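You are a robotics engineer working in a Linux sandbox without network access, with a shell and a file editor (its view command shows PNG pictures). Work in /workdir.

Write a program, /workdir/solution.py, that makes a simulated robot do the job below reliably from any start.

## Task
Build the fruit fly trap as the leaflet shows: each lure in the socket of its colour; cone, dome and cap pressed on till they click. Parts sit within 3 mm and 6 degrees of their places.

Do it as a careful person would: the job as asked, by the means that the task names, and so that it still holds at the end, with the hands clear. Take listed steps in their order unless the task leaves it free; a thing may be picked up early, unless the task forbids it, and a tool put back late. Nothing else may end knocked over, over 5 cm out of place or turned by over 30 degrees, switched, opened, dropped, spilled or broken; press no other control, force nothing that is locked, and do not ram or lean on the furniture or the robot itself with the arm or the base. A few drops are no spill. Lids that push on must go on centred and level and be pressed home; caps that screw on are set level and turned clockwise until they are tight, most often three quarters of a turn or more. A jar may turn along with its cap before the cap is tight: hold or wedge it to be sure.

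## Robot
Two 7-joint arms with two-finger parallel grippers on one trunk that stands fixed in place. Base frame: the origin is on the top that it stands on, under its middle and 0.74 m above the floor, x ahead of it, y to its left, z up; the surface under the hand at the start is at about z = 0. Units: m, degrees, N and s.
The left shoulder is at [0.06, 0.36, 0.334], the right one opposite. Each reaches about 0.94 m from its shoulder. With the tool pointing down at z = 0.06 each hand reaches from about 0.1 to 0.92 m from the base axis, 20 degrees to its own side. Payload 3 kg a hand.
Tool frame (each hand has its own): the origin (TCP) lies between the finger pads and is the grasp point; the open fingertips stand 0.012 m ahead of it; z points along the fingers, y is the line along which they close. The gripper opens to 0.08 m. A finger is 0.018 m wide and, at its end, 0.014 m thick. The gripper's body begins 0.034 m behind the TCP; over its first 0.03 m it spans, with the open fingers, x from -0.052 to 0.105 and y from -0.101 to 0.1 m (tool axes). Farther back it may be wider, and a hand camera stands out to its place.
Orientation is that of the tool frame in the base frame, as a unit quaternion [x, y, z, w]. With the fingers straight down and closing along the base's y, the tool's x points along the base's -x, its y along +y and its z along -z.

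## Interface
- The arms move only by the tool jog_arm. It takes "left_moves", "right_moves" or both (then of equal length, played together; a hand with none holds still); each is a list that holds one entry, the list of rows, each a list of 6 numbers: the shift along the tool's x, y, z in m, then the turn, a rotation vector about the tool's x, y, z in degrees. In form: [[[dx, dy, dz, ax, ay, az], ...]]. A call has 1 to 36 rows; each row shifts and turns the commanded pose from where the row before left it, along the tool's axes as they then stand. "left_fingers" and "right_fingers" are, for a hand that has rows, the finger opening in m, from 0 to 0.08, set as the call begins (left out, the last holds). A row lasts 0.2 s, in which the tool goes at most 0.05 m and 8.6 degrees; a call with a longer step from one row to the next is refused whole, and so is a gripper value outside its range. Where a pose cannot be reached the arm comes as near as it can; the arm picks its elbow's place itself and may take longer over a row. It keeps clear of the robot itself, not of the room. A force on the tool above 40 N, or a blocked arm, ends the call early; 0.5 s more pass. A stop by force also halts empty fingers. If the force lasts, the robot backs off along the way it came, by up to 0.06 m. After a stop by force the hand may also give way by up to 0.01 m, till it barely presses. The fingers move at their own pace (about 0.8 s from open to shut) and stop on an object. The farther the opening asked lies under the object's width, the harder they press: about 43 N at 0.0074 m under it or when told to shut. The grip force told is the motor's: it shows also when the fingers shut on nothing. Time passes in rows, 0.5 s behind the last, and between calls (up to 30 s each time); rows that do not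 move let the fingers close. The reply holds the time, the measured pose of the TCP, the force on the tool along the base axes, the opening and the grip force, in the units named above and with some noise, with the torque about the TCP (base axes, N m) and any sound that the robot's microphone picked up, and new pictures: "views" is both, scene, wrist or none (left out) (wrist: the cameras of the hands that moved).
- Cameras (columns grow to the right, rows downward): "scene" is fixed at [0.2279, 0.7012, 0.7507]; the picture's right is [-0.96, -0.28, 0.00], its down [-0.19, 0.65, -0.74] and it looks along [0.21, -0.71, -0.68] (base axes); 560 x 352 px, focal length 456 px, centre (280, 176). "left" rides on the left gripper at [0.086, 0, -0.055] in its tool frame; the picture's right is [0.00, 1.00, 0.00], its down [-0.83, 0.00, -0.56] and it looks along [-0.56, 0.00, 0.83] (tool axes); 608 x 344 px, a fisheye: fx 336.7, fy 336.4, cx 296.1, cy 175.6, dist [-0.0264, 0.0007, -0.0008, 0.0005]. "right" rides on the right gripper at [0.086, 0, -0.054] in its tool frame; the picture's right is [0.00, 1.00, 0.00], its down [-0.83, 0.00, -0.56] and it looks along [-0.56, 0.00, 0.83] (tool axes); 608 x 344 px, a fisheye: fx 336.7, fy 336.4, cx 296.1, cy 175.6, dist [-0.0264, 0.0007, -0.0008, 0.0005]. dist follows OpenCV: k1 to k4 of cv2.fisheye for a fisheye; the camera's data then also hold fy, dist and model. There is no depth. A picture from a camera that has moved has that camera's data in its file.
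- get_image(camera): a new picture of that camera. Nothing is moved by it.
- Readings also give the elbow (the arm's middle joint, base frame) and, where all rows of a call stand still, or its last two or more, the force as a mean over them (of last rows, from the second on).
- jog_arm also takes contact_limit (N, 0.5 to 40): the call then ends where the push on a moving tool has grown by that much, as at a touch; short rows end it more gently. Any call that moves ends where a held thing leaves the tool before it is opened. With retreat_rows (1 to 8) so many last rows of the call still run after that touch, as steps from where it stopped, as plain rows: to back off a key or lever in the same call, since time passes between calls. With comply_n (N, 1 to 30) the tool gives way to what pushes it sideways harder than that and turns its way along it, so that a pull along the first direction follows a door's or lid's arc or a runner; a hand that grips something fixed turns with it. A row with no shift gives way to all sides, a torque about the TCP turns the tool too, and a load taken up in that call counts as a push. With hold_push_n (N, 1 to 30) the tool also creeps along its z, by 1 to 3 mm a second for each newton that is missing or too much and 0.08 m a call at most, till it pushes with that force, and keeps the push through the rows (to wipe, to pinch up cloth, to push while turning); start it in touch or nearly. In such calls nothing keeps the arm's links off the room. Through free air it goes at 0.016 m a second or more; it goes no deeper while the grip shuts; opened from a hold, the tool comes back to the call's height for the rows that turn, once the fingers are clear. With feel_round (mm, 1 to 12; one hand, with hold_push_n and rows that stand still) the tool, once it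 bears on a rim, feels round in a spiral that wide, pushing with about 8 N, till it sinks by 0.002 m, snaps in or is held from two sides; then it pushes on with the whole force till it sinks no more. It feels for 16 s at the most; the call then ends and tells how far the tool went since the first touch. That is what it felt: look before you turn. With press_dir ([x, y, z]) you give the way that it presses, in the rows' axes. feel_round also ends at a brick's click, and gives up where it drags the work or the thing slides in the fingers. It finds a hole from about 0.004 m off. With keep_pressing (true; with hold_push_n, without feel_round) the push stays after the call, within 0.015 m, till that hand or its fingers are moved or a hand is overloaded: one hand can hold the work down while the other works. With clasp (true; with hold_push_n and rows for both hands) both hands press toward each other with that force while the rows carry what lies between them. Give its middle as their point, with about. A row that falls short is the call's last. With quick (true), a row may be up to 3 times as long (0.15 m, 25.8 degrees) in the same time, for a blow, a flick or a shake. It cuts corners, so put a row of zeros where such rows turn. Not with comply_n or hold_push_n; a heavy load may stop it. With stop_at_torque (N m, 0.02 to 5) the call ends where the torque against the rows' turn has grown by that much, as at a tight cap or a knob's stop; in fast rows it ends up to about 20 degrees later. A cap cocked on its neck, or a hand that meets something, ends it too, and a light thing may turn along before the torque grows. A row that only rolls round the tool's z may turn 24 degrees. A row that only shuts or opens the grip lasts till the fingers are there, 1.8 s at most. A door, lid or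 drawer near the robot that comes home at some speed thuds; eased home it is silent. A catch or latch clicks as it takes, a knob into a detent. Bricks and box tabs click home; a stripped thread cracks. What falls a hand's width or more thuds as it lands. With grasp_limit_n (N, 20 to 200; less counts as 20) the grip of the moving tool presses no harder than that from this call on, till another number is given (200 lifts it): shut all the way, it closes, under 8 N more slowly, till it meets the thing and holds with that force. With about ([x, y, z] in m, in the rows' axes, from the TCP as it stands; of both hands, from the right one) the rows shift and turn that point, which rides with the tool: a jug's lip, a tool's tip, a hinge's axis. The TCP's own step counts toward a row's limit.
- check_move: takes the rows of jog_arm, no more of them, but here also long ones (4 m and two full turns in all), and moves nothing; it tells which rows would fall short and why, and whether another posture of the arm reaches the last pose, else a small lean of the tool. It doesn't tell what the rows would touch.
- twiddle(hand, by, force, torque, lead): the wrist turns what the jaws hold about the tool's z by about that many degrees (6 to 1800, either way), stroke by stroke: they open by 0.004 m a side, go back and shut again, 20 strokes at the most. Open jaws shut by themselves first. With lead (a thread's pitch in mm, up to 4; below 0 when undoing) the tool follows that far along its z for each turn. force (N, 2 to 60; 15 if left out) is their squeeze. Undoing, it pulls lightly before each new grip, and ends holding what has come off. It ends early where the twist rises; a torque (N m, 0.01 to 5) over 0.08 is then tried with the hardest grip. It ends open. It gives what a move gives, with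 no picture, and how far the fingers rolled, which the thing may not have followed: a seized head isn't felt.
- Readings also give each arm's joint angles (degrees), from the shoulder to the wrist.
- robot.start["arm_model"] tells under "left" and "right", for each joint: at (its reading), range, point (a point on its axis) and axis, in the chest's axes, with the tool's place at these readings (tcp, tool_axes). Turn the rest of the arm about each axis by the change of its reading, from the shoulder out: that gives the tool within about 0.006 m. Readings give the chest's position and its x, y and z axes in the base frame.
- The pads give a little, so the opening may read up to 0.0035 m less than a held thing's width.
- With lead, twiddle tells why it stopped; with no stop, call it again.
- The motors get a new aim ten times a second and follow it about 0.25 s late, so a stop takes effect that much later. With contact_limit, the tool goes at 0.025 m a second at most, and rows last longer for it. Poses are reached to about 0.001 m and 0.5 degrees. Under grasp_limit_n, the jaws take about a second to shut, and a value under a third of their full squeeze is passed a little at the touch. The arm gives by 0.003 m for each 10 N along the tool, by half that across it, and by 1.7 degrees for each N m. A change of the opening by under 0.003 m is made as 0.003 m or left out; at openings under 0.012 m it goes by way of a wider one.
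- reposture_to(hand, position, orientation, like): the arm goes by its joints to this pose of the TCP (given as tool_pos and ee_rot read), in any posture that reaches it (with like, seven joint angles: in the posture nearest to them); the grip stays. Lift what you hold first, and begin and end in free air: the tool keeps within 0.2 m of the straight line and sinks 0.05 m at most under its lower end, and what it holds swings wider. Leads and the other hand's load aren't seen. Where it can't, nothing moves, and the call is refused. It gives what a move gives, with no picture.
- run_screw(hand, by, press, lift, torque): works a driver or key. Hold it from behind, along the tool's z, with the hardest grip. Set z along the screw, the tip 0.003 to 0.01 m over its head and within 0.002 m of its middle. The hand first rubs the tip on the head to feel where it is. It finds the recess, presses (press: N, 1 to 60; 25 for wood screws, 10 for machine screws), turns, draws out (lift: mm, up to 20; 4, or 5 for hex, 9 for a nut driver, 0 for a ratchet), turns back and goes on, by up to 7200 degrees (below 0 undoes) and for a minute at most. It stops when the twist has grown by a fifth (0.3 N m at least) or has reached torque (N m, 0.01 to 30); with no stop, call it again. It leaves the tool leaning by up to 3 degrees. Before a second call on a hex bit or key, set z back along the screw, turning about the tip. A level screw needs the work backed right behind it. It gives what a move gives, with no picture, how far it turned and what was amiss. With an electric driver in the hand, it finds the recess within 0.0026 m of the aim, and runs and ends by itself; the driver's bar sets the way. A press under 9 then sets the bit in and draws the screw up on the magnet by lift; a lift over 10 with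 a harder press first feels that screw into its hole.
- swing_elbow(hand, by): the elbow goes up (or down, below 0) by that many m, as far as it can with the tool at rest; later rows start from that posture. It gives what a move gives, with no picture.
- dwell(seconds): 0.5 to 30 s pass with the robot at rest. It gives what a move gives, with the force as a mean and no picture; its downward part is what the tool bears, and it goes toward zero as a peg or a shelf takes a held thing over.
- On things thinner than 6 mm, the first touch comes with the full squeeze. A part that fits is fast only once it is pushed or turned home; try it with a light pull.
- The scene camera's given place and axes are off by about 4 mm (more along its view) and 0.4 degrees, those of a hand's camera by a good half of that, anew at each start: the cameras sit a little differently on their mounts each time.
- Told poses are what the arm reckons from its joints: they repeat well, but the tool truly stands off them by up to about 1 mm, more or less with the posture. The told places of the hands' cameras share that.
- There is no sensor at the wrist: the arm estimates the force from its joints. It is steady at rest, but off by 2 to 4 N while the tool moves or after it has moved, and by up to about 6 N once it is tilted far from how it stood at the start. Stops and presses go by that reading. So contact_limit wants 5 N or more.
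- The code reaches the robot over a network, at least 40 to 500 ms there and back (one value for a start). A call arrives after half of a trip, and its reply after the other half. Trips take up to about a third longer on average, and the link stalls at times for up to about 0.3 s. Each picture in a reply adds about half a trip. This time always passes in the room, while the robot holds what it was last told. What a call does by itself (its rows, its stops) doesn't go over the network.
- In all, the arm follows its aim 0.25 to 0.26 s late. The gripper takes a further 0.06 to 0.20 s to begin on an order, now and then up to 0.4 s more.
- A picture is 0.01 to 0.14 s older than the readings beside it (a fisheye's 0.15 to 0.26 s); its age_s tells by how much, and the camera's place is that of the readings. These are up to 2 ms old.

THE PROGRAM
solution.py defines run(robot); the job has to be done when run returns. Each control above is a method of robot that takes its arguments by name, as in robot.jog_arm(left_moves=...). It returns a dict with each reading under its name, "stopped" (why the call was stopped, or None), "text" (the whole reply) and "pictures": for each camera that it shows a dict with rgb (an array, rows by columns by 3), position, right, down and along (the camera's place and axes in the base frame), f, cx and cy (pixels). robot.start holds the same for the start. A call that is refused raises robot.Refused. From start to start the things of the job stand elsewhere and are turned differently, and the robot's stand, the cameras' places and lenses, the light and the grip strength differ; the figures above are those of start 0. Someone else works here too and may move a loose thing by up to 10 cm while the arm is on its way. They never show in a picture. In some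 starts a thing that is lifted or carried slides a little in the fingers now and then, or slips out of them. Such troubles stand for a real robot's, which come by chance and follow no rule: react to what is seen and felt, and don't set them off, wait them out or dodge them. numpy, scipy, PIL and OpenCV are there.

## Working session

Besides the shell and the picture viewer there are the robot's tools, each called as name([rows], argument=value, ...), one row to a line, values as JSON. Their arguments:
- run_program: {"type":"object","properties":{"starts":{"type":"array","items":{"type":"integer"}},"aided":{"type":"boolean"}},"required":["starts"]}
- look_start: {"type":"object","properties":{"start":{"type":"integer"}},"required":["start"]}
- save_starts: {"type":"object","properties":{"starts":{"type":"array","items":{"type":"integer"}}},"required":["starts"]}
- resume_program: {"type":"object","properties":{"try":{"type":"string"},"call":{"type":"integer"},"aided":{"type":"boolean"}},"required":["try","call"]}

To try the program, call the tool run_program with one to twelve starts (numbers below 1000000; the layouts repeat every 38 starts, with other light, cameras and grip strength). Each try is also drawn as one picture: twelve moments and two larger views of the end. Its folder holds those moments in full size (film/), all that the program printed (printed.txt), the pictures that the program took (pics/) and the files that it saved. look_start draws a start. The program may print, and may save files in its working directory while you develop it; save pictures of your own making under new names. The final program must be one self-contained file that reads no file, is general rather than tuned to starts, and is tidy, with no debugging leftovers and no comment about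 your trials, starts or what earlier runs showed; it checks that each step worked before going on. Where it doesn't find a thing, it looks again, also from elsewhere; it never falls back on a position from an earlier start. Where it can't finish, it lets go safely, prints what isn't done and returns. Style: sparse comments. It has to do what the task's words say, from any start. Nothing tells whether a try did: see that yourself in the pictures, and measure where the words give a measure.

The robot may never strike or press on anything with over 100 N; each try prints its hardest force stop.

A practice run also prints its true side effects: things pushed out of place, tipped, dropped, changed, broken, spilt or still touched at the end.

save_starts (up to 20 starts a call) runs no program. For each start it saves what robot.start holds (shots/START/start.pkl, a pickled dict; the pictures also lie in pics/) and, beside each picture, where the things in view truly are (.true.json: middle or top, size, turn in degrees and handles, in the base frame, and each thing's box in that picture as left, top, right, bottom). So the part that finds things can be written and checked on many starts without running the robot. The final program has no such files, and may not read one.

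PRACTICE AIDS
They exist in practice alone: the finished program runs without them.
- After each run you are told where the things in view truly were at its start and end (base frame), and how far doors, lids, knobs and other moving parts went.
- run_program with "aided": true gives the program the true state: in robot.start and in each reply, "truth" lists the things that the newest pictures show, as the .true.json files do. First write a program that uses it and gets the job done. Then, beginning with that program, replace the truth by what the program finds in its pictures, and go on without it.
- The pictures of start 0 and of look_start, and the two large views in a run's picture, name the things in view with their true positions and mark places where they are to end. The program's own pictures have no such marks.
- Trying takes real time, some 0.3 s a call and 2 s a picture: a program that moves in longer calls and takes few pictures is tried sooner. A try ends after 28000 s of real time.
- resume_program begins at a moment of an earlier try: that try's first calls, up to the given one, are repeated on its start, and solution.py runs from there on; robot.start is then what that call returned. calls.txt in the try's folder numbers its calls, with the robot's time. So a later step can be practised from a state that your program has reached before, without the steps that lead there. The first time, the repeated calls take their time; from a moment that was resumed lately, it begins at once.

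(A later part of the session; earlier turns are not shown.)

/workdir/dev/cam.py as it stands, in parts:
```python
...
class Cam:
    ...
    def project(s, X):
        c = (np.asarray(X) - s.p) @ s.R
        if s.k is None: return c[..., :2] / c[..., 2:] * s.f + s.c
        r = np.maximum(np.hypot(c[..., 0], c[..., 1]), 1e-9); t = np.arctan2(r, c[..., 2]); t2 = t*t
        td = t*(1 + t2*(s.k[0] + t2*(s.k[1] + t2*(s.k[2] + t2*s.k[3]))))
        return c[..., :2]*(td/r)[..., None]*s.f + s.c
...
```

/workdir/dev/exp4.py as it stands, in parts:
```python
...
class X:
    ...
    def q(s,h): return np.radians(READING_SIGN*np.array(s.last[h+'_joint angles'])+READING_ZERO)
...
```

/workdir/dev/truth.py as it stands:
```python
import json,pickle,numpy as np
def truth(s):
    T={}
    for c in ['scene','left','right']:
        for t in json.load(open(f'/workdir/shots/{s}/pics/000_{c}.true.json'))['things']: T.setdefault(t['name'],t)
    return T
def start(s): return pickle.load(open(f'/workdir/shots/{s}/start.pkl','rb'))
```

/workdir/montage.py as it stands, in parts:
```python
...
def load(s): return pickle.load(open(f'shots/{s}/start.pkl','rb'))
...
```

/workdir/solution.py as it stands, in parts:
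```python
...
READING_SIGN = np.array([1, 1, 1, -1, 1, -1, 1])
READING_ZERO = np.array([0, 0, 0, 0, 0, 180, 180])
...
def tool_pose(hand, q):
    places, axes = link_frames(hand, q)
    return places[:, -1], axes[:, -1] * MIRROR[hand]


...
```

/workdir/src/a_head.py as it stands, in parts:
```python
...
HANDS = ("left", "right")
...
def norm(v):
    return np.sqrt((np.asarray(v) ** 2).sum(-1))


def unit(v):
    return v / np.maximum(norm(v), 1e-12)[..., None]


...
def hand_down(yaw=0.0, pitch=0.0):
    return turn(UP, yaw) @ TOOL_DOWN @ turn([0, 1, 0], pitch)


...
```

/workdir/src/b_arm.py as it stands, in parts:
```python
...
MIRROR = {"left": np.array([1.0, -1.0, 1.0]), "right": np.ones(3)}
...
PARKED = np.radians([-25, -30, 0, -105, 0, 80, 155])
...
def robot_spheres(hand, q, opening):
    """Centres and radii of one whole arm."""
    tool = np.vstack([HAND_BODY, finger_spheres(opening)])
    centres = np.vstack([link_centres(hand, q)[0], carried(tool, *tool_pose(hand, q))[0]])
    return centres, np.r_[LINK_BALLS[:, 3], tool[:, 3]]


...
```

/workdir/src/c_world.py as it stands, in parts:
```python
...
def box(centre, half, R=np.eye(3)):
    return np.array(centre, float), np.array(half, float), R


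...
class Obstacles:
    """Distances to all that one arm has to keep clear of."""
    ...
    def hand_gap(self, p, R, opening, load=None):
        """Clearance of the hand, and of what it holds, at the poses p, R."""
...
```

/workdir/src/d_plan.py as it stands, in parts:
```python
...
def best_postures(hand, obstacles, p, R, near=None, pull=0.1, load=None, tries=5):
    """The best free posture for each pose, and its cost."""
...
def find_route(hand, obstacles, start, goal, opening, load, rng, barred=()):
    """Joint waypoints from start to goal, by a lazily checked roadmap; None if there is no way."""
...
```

View /tmp/m1.png

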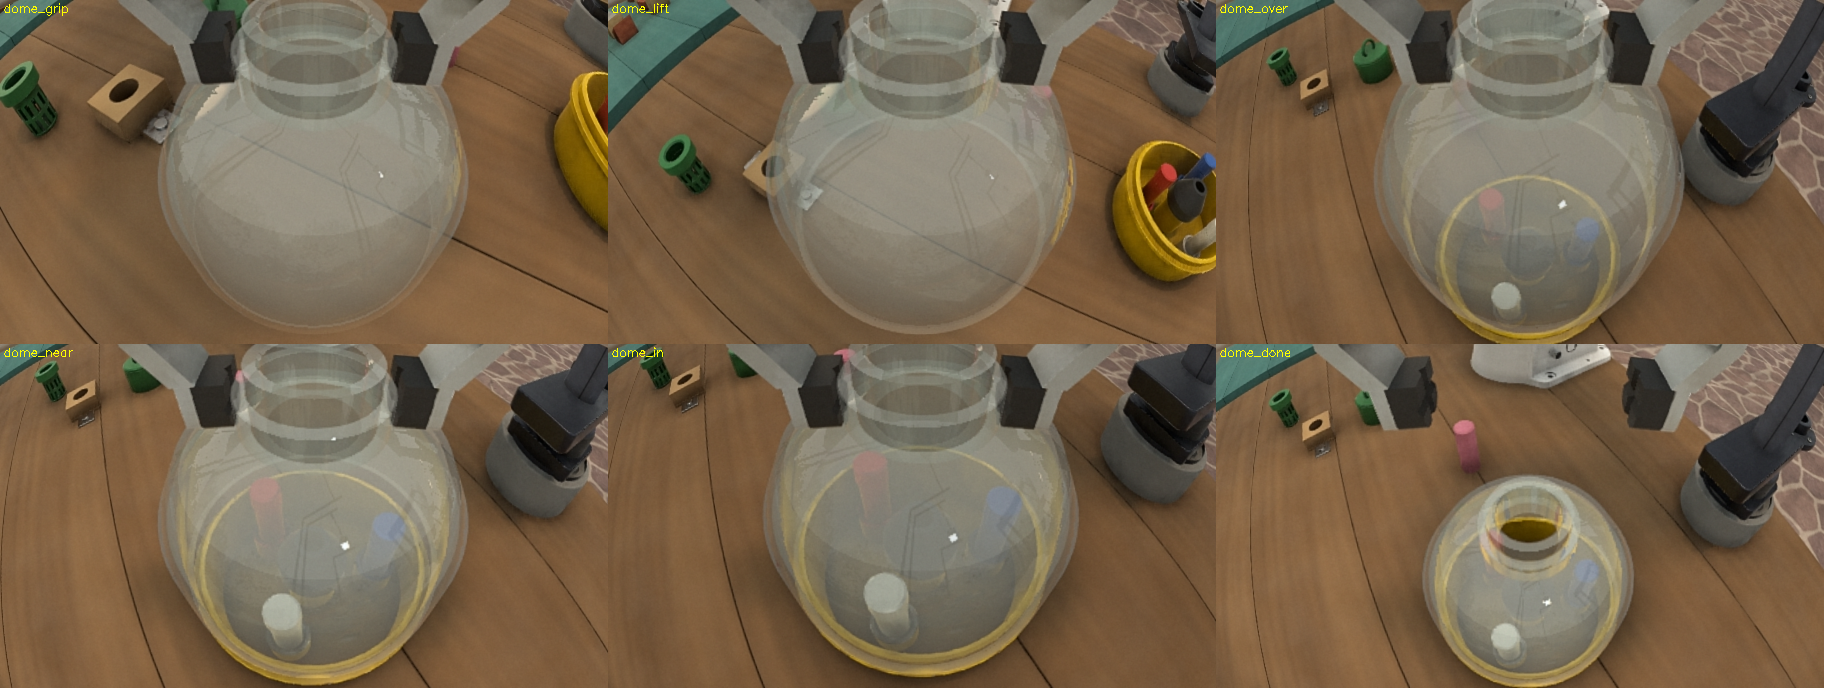

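View /tmp/m2.png

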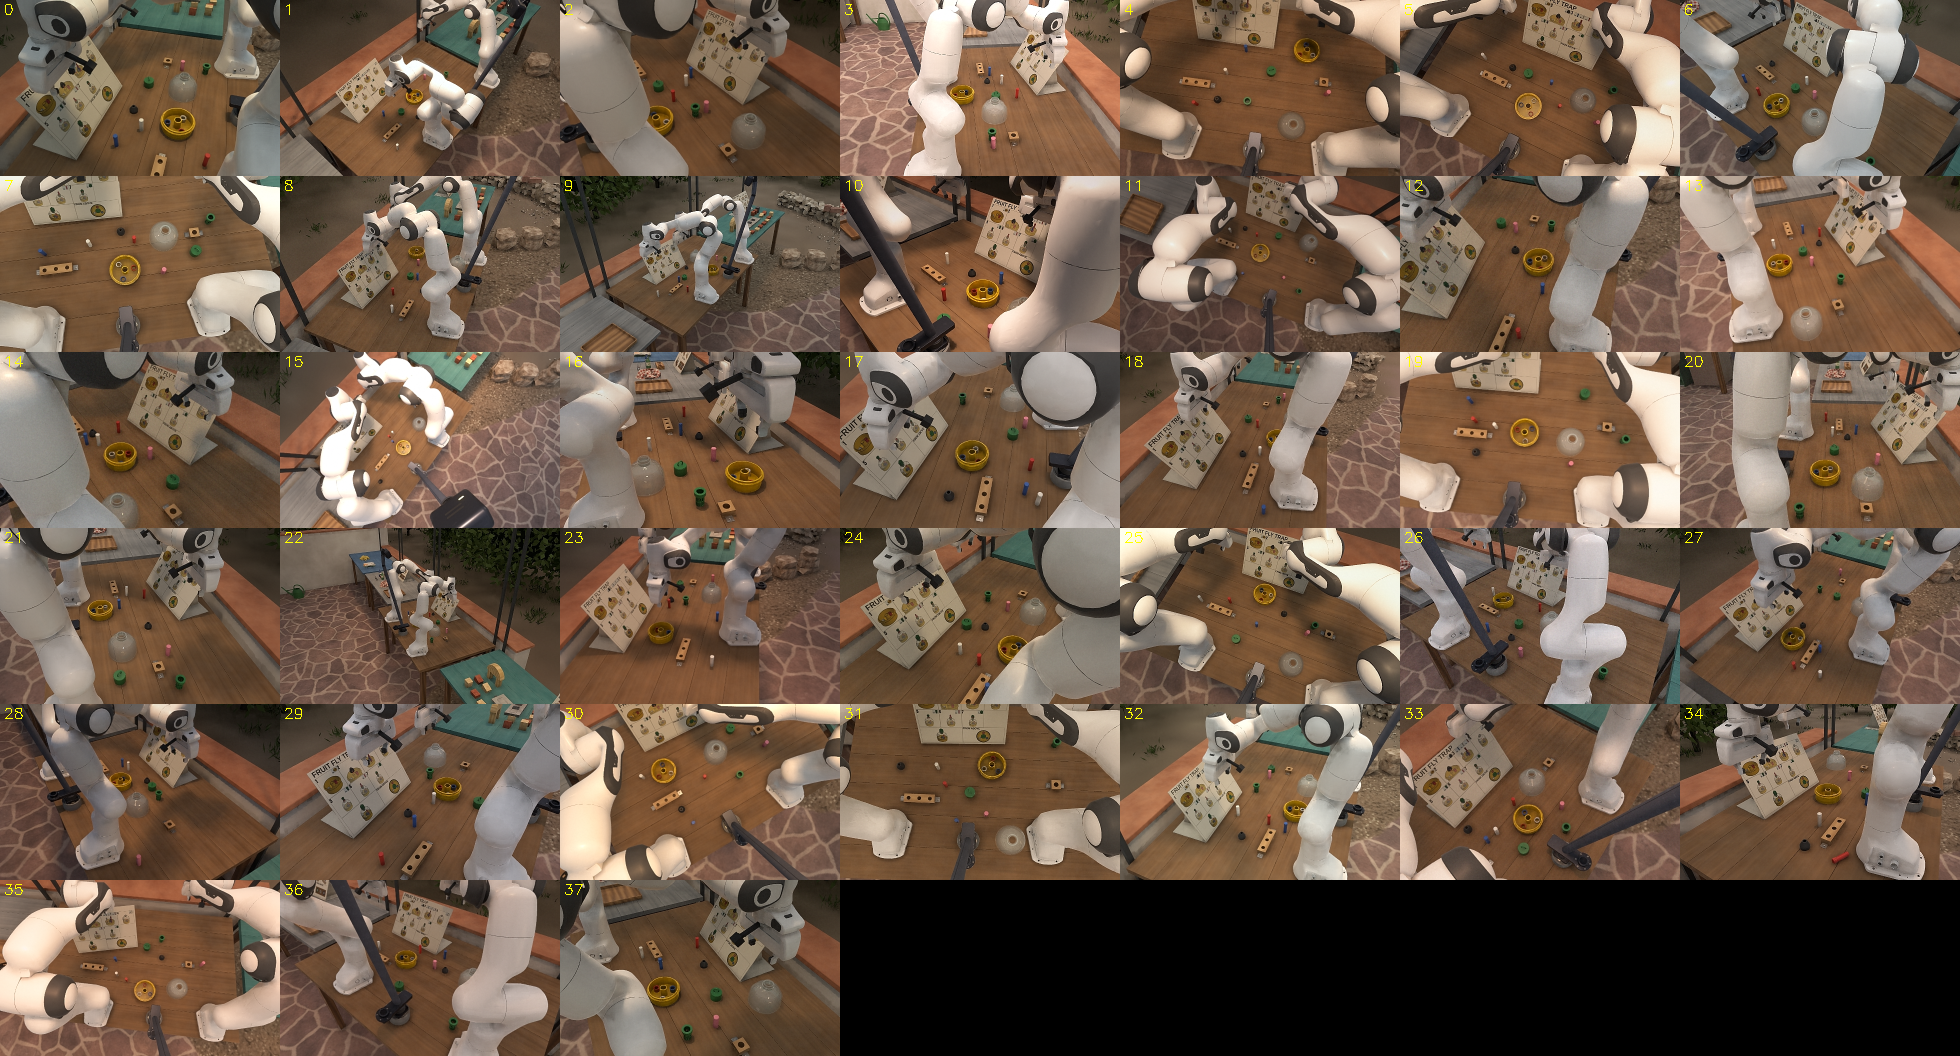

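```bash
cd /workdir; cat dev/base.py | head -40; python - <<'E'
import pickle,numpy as np
s=pickle.load(open('shots/3/start.pkl','rb'))
for k in ('left','scene'):
    print({a:b for a,b in s['pictures'][k].items() if a!='rgb'})
print([k for k in s])
print(s['left_tool_pos'],s['left_ee_rot'])
d=pickle.load(open('runs/007_start7/cap_over.pkl','rb'))
print({a:b for a,b in d['pic'].items() if a!='rgb'}); print(d['read']['text'])
import sys; sys.path.insert(0,'dev')
from truth import truth
for s in range(38):
    T=truth(s); print(s,' '.join('%s(%d,%d)'%(n.split()[-1][:4] if 'lure' not in n else n[0].upper(),t['centre'][0]*100,t['centre'][1]*100) for n,t in T.items()), T['leaflet']['yaw'])
E
```

```text
import numpy as np, cv2, pickle
from scipy.spatial.transform import Rotation as Rot

DOWN = np.diag([-1.0, 1.0, -1.0])
def rz(a): return Rot.from_euler('z', a, degrees=True).as_matrix()
def ry(a): return Rot.from_euler('y', a, degrees=True).as_matrix()
def rx(a): return Rot.from_euler('x', a, degrees=True).as_matrix()

class Bot:
    def __init__(s, robot):
        s.r = robot; s.last = robot.start
    def pose(s, h):
        return np.array(s.last[h+'_tool_pos'], float), Rot.from_quat(s.last[h+'_ee_rot']).as_matrix()
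    def rows(s, p0, R0, p1, R1, step=0.04, ang=8.0):
        rv = Rot.from_matrix(R0.T @ R1).as_rotvec()
        n = int(max(1, np.ceil(np.linalg.norm(p1-p0)/step), np.ceil(np.degrees(np.linalg.norm(rv))/ang)))
        out = []; R = R0
        for i in range(n):
            out.append([float(v) for v in np.r_[R.T @ (p1-p0)/n, np.degrees(rv)/n]])
            R = R @ Rot.from_rotvec(rv/n).as_matrix()
        return out
    def move(s, h, p, R=None, fingers=None, step=0.04, views='none', still=0, **kw):
        p0, R0 = s.pose(h)
        R = R0 if R is None else R
        rows = s.rows(p0, R0, np.array(p, float), R, step) + [[0.0]*6]*still
        while rows:
            a = {h+'_moves': [rows[:36]]}; rows = rows[36:]
            if fingers is not None: a[h+'_fingers'] = fingers
            s.last = s.r.jog_arm(views='none' if rows else views, **a, **kw)
            if s.last['stopped']: break
        return s.last
    def shot(s, h):
        return s.r.get_image(camera=h)
{'position': array([0.3354, 0.5034, 0.412 ]), 'right': array([ 9.e-04,  1.e+00, -3.e-04]), 'down': array([ 8.276e-01, -6.000e-04,  5.612e-01]), 'along': array([ 5.612e-01, -7.000e-04, -8.276e-01]), 'f': 336.7, 'cx': 296.1, 'cy': 175.6, 'fy': 336.4, 'dist': array([-0.0264,  0.0007, -0.0008,  0.0005]), 'model': 'fisheye', 'age_s': 0.253}
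{'position': array([ 0.1416, -0.9841,  0.8114]), 'right': array([ 0.9951, -0.0985,  0.    ]), 'down': array([-0.0551, -0.5567, -0.8289]), 'along': array([ 0.0816,  0.8248, -0.5594]), 'f': 483.6, 'cx': 280.0, 'cy': 176.0, 'age_s': 0.091}
['stopped', 'text', 'time', 'left_tool_pos', 'left_ee_rot', 'left_ft_force', 'left_ft_torque', 'left_grip_width', 'left_finger_force', 'left_joint angles', 'left_elbow', 'right_tool_pos', 'right_ee_rot', 'right_ft_force', 'right_ft_torque', 'right_grip_width', 'right_finger_force', 'right_joint angles', 'right_elbow', 'chest position', 'chest axes', 'pictures', 'arm_model']
[0.4208, 0.5034, 0.3572] [0.001, 1.0, 0.0, 0.0]
{'position': array([ 0.1493, -0.0119,  0.3145]), 'right': array([-0.0012,  1.    ,  0.0022]), 'down': array([ 8.296e-01, -2.000e-04,  5.584e-01]), 'along': array([ 0.5584,  0.0025, -0.8296]), 'f': 336.7, 'cx': 296.1, 'cy': 175.6, 'fy': 336.4, 'dist': array([-0.0264,  0.0007, -0.0008,  0.0005]), 'model': 'fisheye', 'age_s': 0.235}
time: 364.7
left_tool_pos: [0.2348, -0.0117, 0.2597]
left_ee_rot: [-0.001, 1.0, 0.001, -0.002]
left_ft_force: [-0.1, -0.7, -0.1]
left_mean force: [-0.13, -0.73, -0.02]
left_ft_torque: [0.31, -0.02, 0.02]
left_grip_width: 0.0471
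left_finger_force: 29.4
left_joint angles: [62.2, -17.9, 2.6, 149.5, 1.3, 48.6, 63.9]
left_elbow: [0.0479, 0.3749, 0.66]
right_tool_pos: [0.3941, -0.5155, 0.6298]
right_ee_rot: [-0.002, 0.999, -0.016, 0.039]
right_ft_force: [-0.9, -1.0, -0.3]
right_mean force: [-1.0, -0.78, -0.21]
right_ft_torque: [0.05, -0.08, 0.02]
right_grip_width: 0.0505
right_finger_force: 0.2
right_joint angles: [-22.2, -30.0, -1.8, 104.9, -0.8, 100.1, -24.2]
right_elbow: [-0.021, -0.3301, 0.649]
left joints allow a turn about the tool's z of: [320.0, -60.0]
chest position: [0.0, 0.0001, 0.334]
chest axes: [[1.0, 0.0, 0.0], [0.0, 1.0, 0.0], [0.0, 0.0, 1.0]]
stops so far: 2, the hardest at 45 N
0 bowl(25,10) R(13,24) W(39,16) B(46,25) cage(17,-27) wick(29,-26) cone(45,7) dome(26,-10) cap(42,-10) leaf(65,14) -94.0
1 bowl(36,20) R(16,31) W(16,61) B(43,47) cage(30,-15) wick(43,-1) cone(22,32) dome(16,-2) cap(34,37) leaf(64,44) -84.0
2 bowl(21,-4) R(33,4) W(43,10) B(49,14) cage(37,-8) wick(42,-9) dome(48,-28) cap(31,15) leaf(65,7) -84.0
3 bowl(15,13) R(46,10) W(40,25) B(33,36) cage(27,-20) wick(27,-25) cone(31,28) dome(31,-3) cap(34,10) leaf(64,33) -80.0
4 bowl(53,-20) R(17,31) W(36,19) B(50,11) cage(21,6) wick(31,-32) cone(21,21) dome(13,-16) cap(39,-3) leaf(63,17) -91.0
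5 bowl(22,0) R(29,-13) W(37,34) B(39,-4) cage(48,-35) wick(29,-33) cone(38,18) dome(37,-23) cap(38,8) leaf(64,0) -89.0
6 bowl(18,14) R(16,28) W(40,15) B(16,42) cage(27,-38) wick(36,4) cone(36,42) dome(25,-6) cap(33,16) leaf(62,31) -91.0
7 bowl(23,-1) R(37,-7) W(38,13) B(36,34) cage(42,-43) wick(21,-18) cone(42,-1) dome(37,-20) cap(28,-34) leaf(60,17) -92.0
8 bowl(46,-23) R(42,25) W(36,39) B(33,5) cage(25,-40) wick(39,-10) dome(10,-19) cap(39,4) leaf(62,22) -97.0
9 bowl(16,3) R(17,40) W(35,59) B(33,34) cage(15,-20) wick(23,-17) cone(41,12) dome(43,-7) cap(32,27) leaf(56,27) -93.0
10 bowl(29,7) R(17,17) W(34,37) B(41,8) cage(26,-25) wick(17,-8) cone(37,22) dome(31,-11) cap(9,7) leaf(61,14) -86.0
11 bowl(29,17) R(42,24) W(38,44) cage(12,-17) wick(18,-4) cone(44,35) dome(49,-14) cap(47,8) leaf(65,18) -93.0
12 bowl(26,8) R(22,42) B(20,21) cage(27,-16) wick(43,-9) cone(39,3) dome(13,-15) cap(52,-12) leaf(63,24) -84.0
13 bowl(17,-7) R(46,11) W(17,9) B(37,17) cage(44,-28) wick(34,-11) cone(43,4) dome(21,-44) cap(32,0) leaf(64,1) -86.0
14 bowl(35,1) R(44,18) W(32,15) B(28,19) wick(46,-4) cone(33,23) dome(21,-21) cap(45,-20) leaf(65,5) -84.0
15 bowl(20,-8) R(37,-8) W(37,-13) B(32,-6) cone(19,28) dome(22,-34) cap(54,-47) leaf(59,8) -91.0
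16 bowl(48,-28) R(39,35) W(17,2) B(33,12) cage(30,-35) wick(42,-12) cone(41,7) dome(14,-20) cap(27,-17) leaf(64,10) -83.0
17 bowl(36,-2) R(12,-1) W(9,13) B(14,9) cage(49,-38) wick(16,-26) cone(40,16) dome(23,-43) cap(21,-18) leaf(64,-1) -100.0
18 bowl(16,5) R(31,-4) W(23,18) B(12,49) cage(24,-36) wick(21,-42) cone(32,21) dome(9,-15) cap(39,-9) leaf(56,26) -90.0
19 bowl(30,-1) R(34,23) W(32,13) B(44,27) cage(31,-48) wick(18,-24) cone(19,20) dome(28,-23) cap(53,-28) leaf(61,15) -89.0
20 bowl(21,-2) R(20,50) W(24,32) B(38,35) cage(12,-24) wick(46,8) cone(33,30) dome(39,-9) cap(25,16) leaf(62,30) -77.0
21 bowl(17,17) R(44,25) W(35,30) B(28,18) cage(43,-35) wick(44,-19) cone(40,0) dome(24,-11) cap(20,-26) leaf(63,23) -81.0
22 bowl(22,9) R(44,20) cage(21,-28) wick(45,-19) cone(50,23) dome(32,-14) cap(46,1) leaf(66,20) -87.0
23 bowl(42,45) R(45,20) W(13,60) B(15,27) cage(36,14) wick(24,-15) cone(46,13) dome(22,4) cap(45,-4) leaf(66,39) -91.0
24 bowl(19,5) R(29,17) W(38,17) B(20,27) cage(47,-21) wick(34,-19) cone(37,-1) dome(21,-21) cap(45,2) leaf(61,14) -89.0
25 bowl(47,12) R(35,30) W(30,47) B(27,10) cage(38,-21) wick(33,-18) cone(40,-2) dome(13,-15) cap(15,17) leaf(67,11) -90.0
26 bowl(40,31) R(46,6) W(43,44) B(15,20) cage(22,-42) wick(11,-5) cone(17,6) dome(37,-7) cap(28,9) leaf(66,22) -94.0
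27 bowl(41,51) R(31,65) W(18,63) B(24,50) cage(47,7) wick(43,-18) cone(42,40) dome(15,10) cap(33,7) leaf(62,45) -95.0
28 bowl(31,2) W(42,13) B(40,18) cage(44,-20) wick(13,-51) cone(46,-3) dome(29,-21) cap(45,-10) leaf(66,4) -91.0
29 bowl(36,4) R(38,51) W(38,14) B(38,31) cage(49,-1) cone(44,26) dome(55,-17) cap(19,5) leaf(65,28) -89.0
30 bowl(42,17) R(28,0) W(45,28) B(10,17) cage(20,-17) wick(28,-38) cone(20,19) dome(38,-12) cap(45,-26) leaf(67,0) -93.0
31 bowl(35,-9) R(25,12) W(34,16) B(8,5) cage(48,-40) wick(12,-7) cone(34,34) dome(0,-18) cap(22,0) leaf(56,5) -88.0
32 bowl(21,4) R(32,17) W(49,17) B(22,19) cage(49,-5) wick(46,-22) cone(41,30) dome(20,-19) cap(48,-31) leaf(65,19) -88.0
33 bowl(21,-4) R(32,-6) W(29,8) B(30,14) cage(5,-10) wick(13,-18) cone(41,15) dome(32,-20) cap(15,7) leaf(56,-2) -90.0
34 bowl(37,11) R(15,44) W(30,33) B(18,9) wick(35,-11) cone(29,46) dome(51,-26) cap(20,1) leaf(60,19) -95.0
35 bowl(16,7) R(21,20) W(24,26) B(35,29) cage(53,0) wick(38,-29) cone(40,-2) dome(19,-13) cap(47,9) leaf(51,38) -77.0
36 bowl(31,23) R(44,22) W(30,46) B(49,6) cage(10,-22) wick(37,6) cone(39,0) dome(39,-16) cap(12,11) leaf(59,33) -93.0
37 bowl(22,-5) R(49,17) W(21,22) B(27,10) cage(22,-28) wick(34,-28) cone(46,3) dome(57,-27) cap(41,-16) leaf(65,6) -92.0
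```

```bash
cd /workdir; cat > dev/lib.py <<'E'
import glob,sys,os
os.chdir('/workdir'); sys.path.insert(0,'/workdir/dev')
exec('\n'.join(open(f).read() for f in sorted(glob.glob('/workdir/src/*.py'))))
E
cat > dev/cover.py <<'E'
exec(open('/workdir/dev/lib.py').read())
from cam import Cam
def cam_at(p,R):
    return Cam(dict(rgb=None,position=p+R@[.086,0,-.055],right=R@[0,1,0],down=R@[-.828,0,-.561],along=R@[-.561,0,.828],f=336.7,cx=296,cy=175.6,dist=[-.0264,.0007,-.0008,.0005],model='fisheye'))
S=[(.30,-.36,.34,0,-8),(.30,-.08,.34,0,-8),(.36,-.1,.34,170,-10),(.38,-.36,.34,-170,-10),(.22,-.56,.34,-100,-15),(.22,-.14,.34,-100,-10),(.34,-.56,.34,130,-10)]
if len(sys.argv)>1: S=eval(sys.argv[1])
gx,gy=np.meshgrid(np.arange(-.06,.75,.01),np.arange(-.72,.8,.01),indexing='ij'); G=np.stack([gx,gy,0*gx+.02],-1)
cnt=np.zeros(gx.shape)
unknown=[box([.62,0,.13],[.22,.8,.14]),box([.4,0,.06],[.5,.8,.06])]
for h in HANDS:
    o='left' if h=='right' else 'right'; oa=robot_spheres(o,PARKED,.08); ob=Obstacles({},unknown,oa); q=PARKED
    for x,y,z,yaw,pitch in S:
        m=MIRROR[h]; p=np.array([x,y,z])*m; R=hand_down(yaw*m[1],pitch)
        Q,c=best_postures(h,ob,p[None],R[None],q[None]); q2=Q[0]
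        r=find_route(h,ob,q,q2,.08,None,np.random.default_rng(0)) if np.isfinite(c[0]) else None; q=q2
        print(h,p,yaw,c.round(2),np.degrees(q).round(),ob.hand_gap(p[None],R[None],.08).round(3),r and len(r))
        cam=cam_at(p,R); uv=cam.project(G); ok=(uv[...,0]>10)&(uv[...,0]<598)&(uv[...,1]>8)&(uv[...,1]<336)&(norm(G-cam.p)<.72)
        C,Rr=robot_spheres(h,q,.08); C=np.vstack([C,oa[0],[[.06,.36,.05],[.06,-.36,.05],[0,0,.05],[-.02,0,.1]]]); Rr=np.r_[Rr,oa[1],.08,.08,.05,.06]
        keep=norm(C-cam.p)>.045; C,Rr=C[keep],Rr[keep]
        d=unit(G-cam.p)
        for c_,r_ in zip(C,Rr):
            t=d@(c_-cam.p); ok&=~((t>0)&(norm(d*t[...,None]-(c_-cam.p))<r_+.005))
        cnt+=ok
im=cv2.applyColorMap((np.clip(cnt,0,8)*31).astype(np.uint8)[::-1,::-1],cv2.COLORMAP_JET); im=cv2.resize(im,None,fx=7,fy=7,interpolation=0)
for i in range(2,cnt.shape[0],5):
    for j in range(2,cnt.shape[1],5): cv2.putText(im,'%d'%cnt[::-1,::-1][i,j],(j*7,i*7+6),0,.4,(255,255,255),1)
cv2.imwrite('/tmp/c.png',im)
E
python dev/cover.py
```

```text
left [0.3  0.36 0.34] 0 [1.85] [ -32.  -77.   26. -168.   29.  100.  153.] [0.109] 1
left [0.3  0.08 0.34] 0 [0.37] [  14.  -43.   34. -152.   20.  119.  213.] [0.109] 1
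left [0.36 0.1  0.34] 170 [0.99] [  29.  -23.    8. -140.   11.  110.   42.] [0.064] 1
left [0.38 0.36 0.34] -170 [0.11] [  11.  -36.   -9. -149.   -6.  104.   -4.] [0.058] 1
left [0.22 0.56 0.34] -100 [3.25] [ -13.  -71.  -24. -167.  -38.   99.  264.] [0.128] 1
left [0.22 0.14 0.34] -100 [2.23] [ -16.  -84.   51. -152.   42.   76.  284.] [0.13] 1
left [0.34 0.56 0.34] 130 [2.46] [ -16.  -32.  -19. -146.   -7.  105.   21.] [0.061] 1
right [ 0.3  -0.36  0.34] 0 [1.85] [ -32.  -77.   26. -168.   29.  100.  153.] [0.109] 1
right [ 0.3  -0.08  0.34] 0 [0.37] [  14.  -43.   34. -152.   20.  119.  213.] [0.109] 1
right [ 0.36 -0.1   0.34] 170 [0.99] [  29.  -23.    8. -140.   11.  110.   42.] [0.064] 1
right [ 0.38 -0.36  0.34] -170 [0.11] [  11.  -36.   -9. -149.   -6.  104.   -4.] [0.058] 1
right [ 0.22 -0.56  0.34] -100 [3.25] [ -13.  -71.  -24. -167.  -38.   99.  264.] [0.128] 1
right [ 0.22 -0.14  0.34] -100 [2.23] [ -16.  -84.   51. -152.   42.   76.  284.] [0.13] 1
right [ 0.34 -0.56  0.34] 130 [2.46] [ -16.  -32.  -19. -146.   -7.  105.   21.] [0.061] 1
```

View /tmp/c.png

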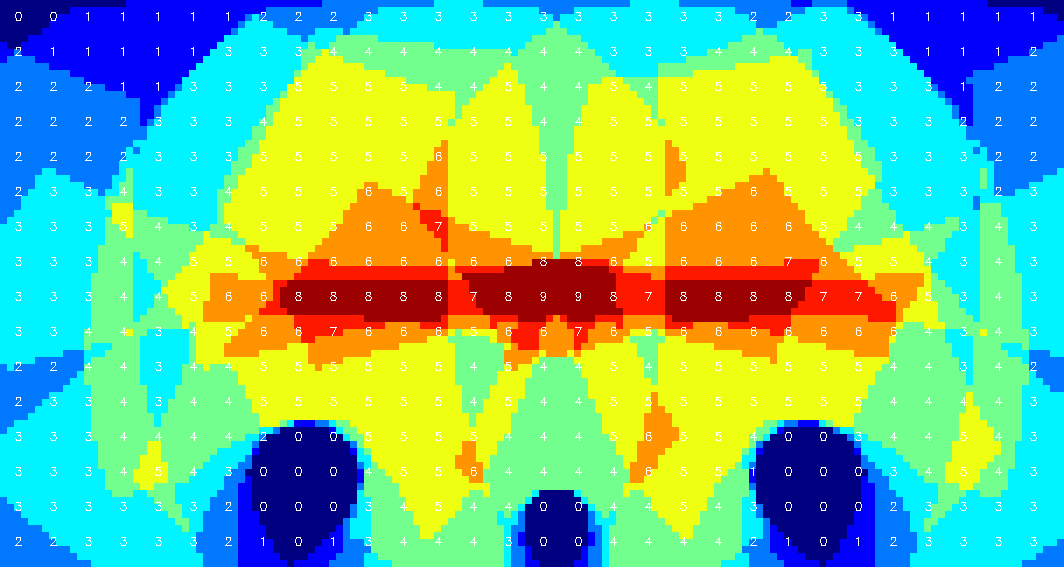

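```bash
cd /workdir; cat > dev/exp5.py <<'E'
import pickle
exec_base = None
SURVEY=[(.30,-.16,.34,-70,-10),(.30,-.56,.34,-60,-12),(.37,-.36,.34,0,-8),(.32,-.06,.34,0,-8),(.36,-.1,.34,170,-10),(.40,-.36,.34,-170,-10),(.34,-.56,.34,130,-10)]
class X:
    def __init__(s, robot):
        s.r=robot; s.last=robot.start; s.rng=np.random.default_rng(0)
    def q(s,h): return np.radians(READING_SIGN*np.array(s.last[h+'_joint angles'])+READING_ZERO)
    def pose(s,h): return np.array(s.last[h+'_tool_pos']), Rotation.from_quat(s.last[h+'_ee_rot']).as_matrix()
    def obs(s,h):
        o='left' if h=='right' else 'right'
        return Obstacles({}, [box([.62,0,.13],[.22,.8,.14]),box([.4,0,.06],[.5,.8,.06])], robot_spheres(o,s.q(o),.08))
    def travel(s,h,q):
        route=find_route(h,s.obs(h),s.q(h),q,.08,None,s.rng)
        if route is None: print('NO ROUTE',h); return
        for w in route:
            p,R=tool_pose(h,w); t=s.last['time']
            try: s.last=s.r.reposture_to(hand=h,position=p[0].tolist(),orientation=Rotation.from_matrix(R[0]).as_quat().tolist(),like=((np.degrees(w)-READING_ZERO)*READING_SIGN).tolist())
            except s.r.Refused as e: print('REFUSED',h,p[0].round(2),e); continue
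            if s.last['stopped'] or np.abs(np.degrees(s.q(h)-w)).max()>8: print(' hop',h,p[0].round(3),'dt %.1f'%(s.last['time']-t),'qerr',np.degrees(s.q(h)-w).round(),s.last['stopped'] or '')
def run(robot):
    x=X(robot); out=[]
    rise={h:max(0,.36-x.pose(h)[0][2]) for h in HANDS}
    x.last=robot.jog_arm(**{h+'_moves':[[[0,0,-rise[h]/4,0,0,0]]*4] for h in HANDS})
    for h in HANDS: x.travel(h,PARKED)
    r=robot.get_image(camera='scene'); out.append(dict(cam='scene',pic=r['pictures']['scene'],read={**{k:v for k,v in x.last.items() if k!='pictures'},'truth':r.get('truth')}))
    for h in HANDS:
        for px,py,pz,yaw,pitch in SURVEY:
            m=MIRROR[h]; Q,c=best_postures(h,x.obs(h),(np.array([px,py,pz])*m)[None],hand_down(yaw*m[1],pitch)[None],x.q(h)[None])
            x.travel(h,Q[0]); x.last=robot.jog_arm(**{h+'_moves':[[[0.]*6]]},views='wrist')
            out.append(dict(cam=h,pic=x.last['pictures'][h],read={k:v for k,v in x.last.items() if k!='pictures'}))
        x.travel(h,PARKED)
    pickle.dump(out,open('survey.pkl','wb')); print('t',x.last['time'])
E
cat src/[a-d]_*.py dev/exp5.py > solution.py; python dev/cover.py "[(.30,-.16,.34,-70,-10),(.30,-.56,.34,-60,-12),(.37,-.36,.34,0,-8),(.32,-.06,.34,0,-8),(.36,-.1,.34,170,-10),(.40,-.36,.34,-170,-10),(.34,-.56,.34,130,-10)]" | head -7
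```

```text
left [0.3  0.16 0.34] -70 [0.73] [   6.  -50.   34. -154.   16.  107.  274.] [0.077] 1
left [0.3  0.56 0.34] -60 [0.39] [ -20.  -54.  -16. -164.  -22.  119.  218.] [0.079] 1
left [0.37 0.36 0.34] 0 [0.08] [   4.  -51.   -4. -162.   -4.  119.  183.] [0.063] 1
left [0.32 0.06 0.34] 0 [0.18] [  27.  -32.   23. -148.    7.  123.  223.] [0.093] 1
left [0.36 0.1  0.34] 170 [1.06] [  45.  -23.   -6. -140.    5.  111.   47.] [0.064] 1
left [0.4  0.36 0.34] -170 [0.14] [  12.  -32.  -10. -146.   -7.  105.   -4.] [0.057] 1
left [0.34 0.56 0.34] 130 [0.08] [ -16.  -32.  -19. -146.   -7.  105.   21.] [0.061] 1
```

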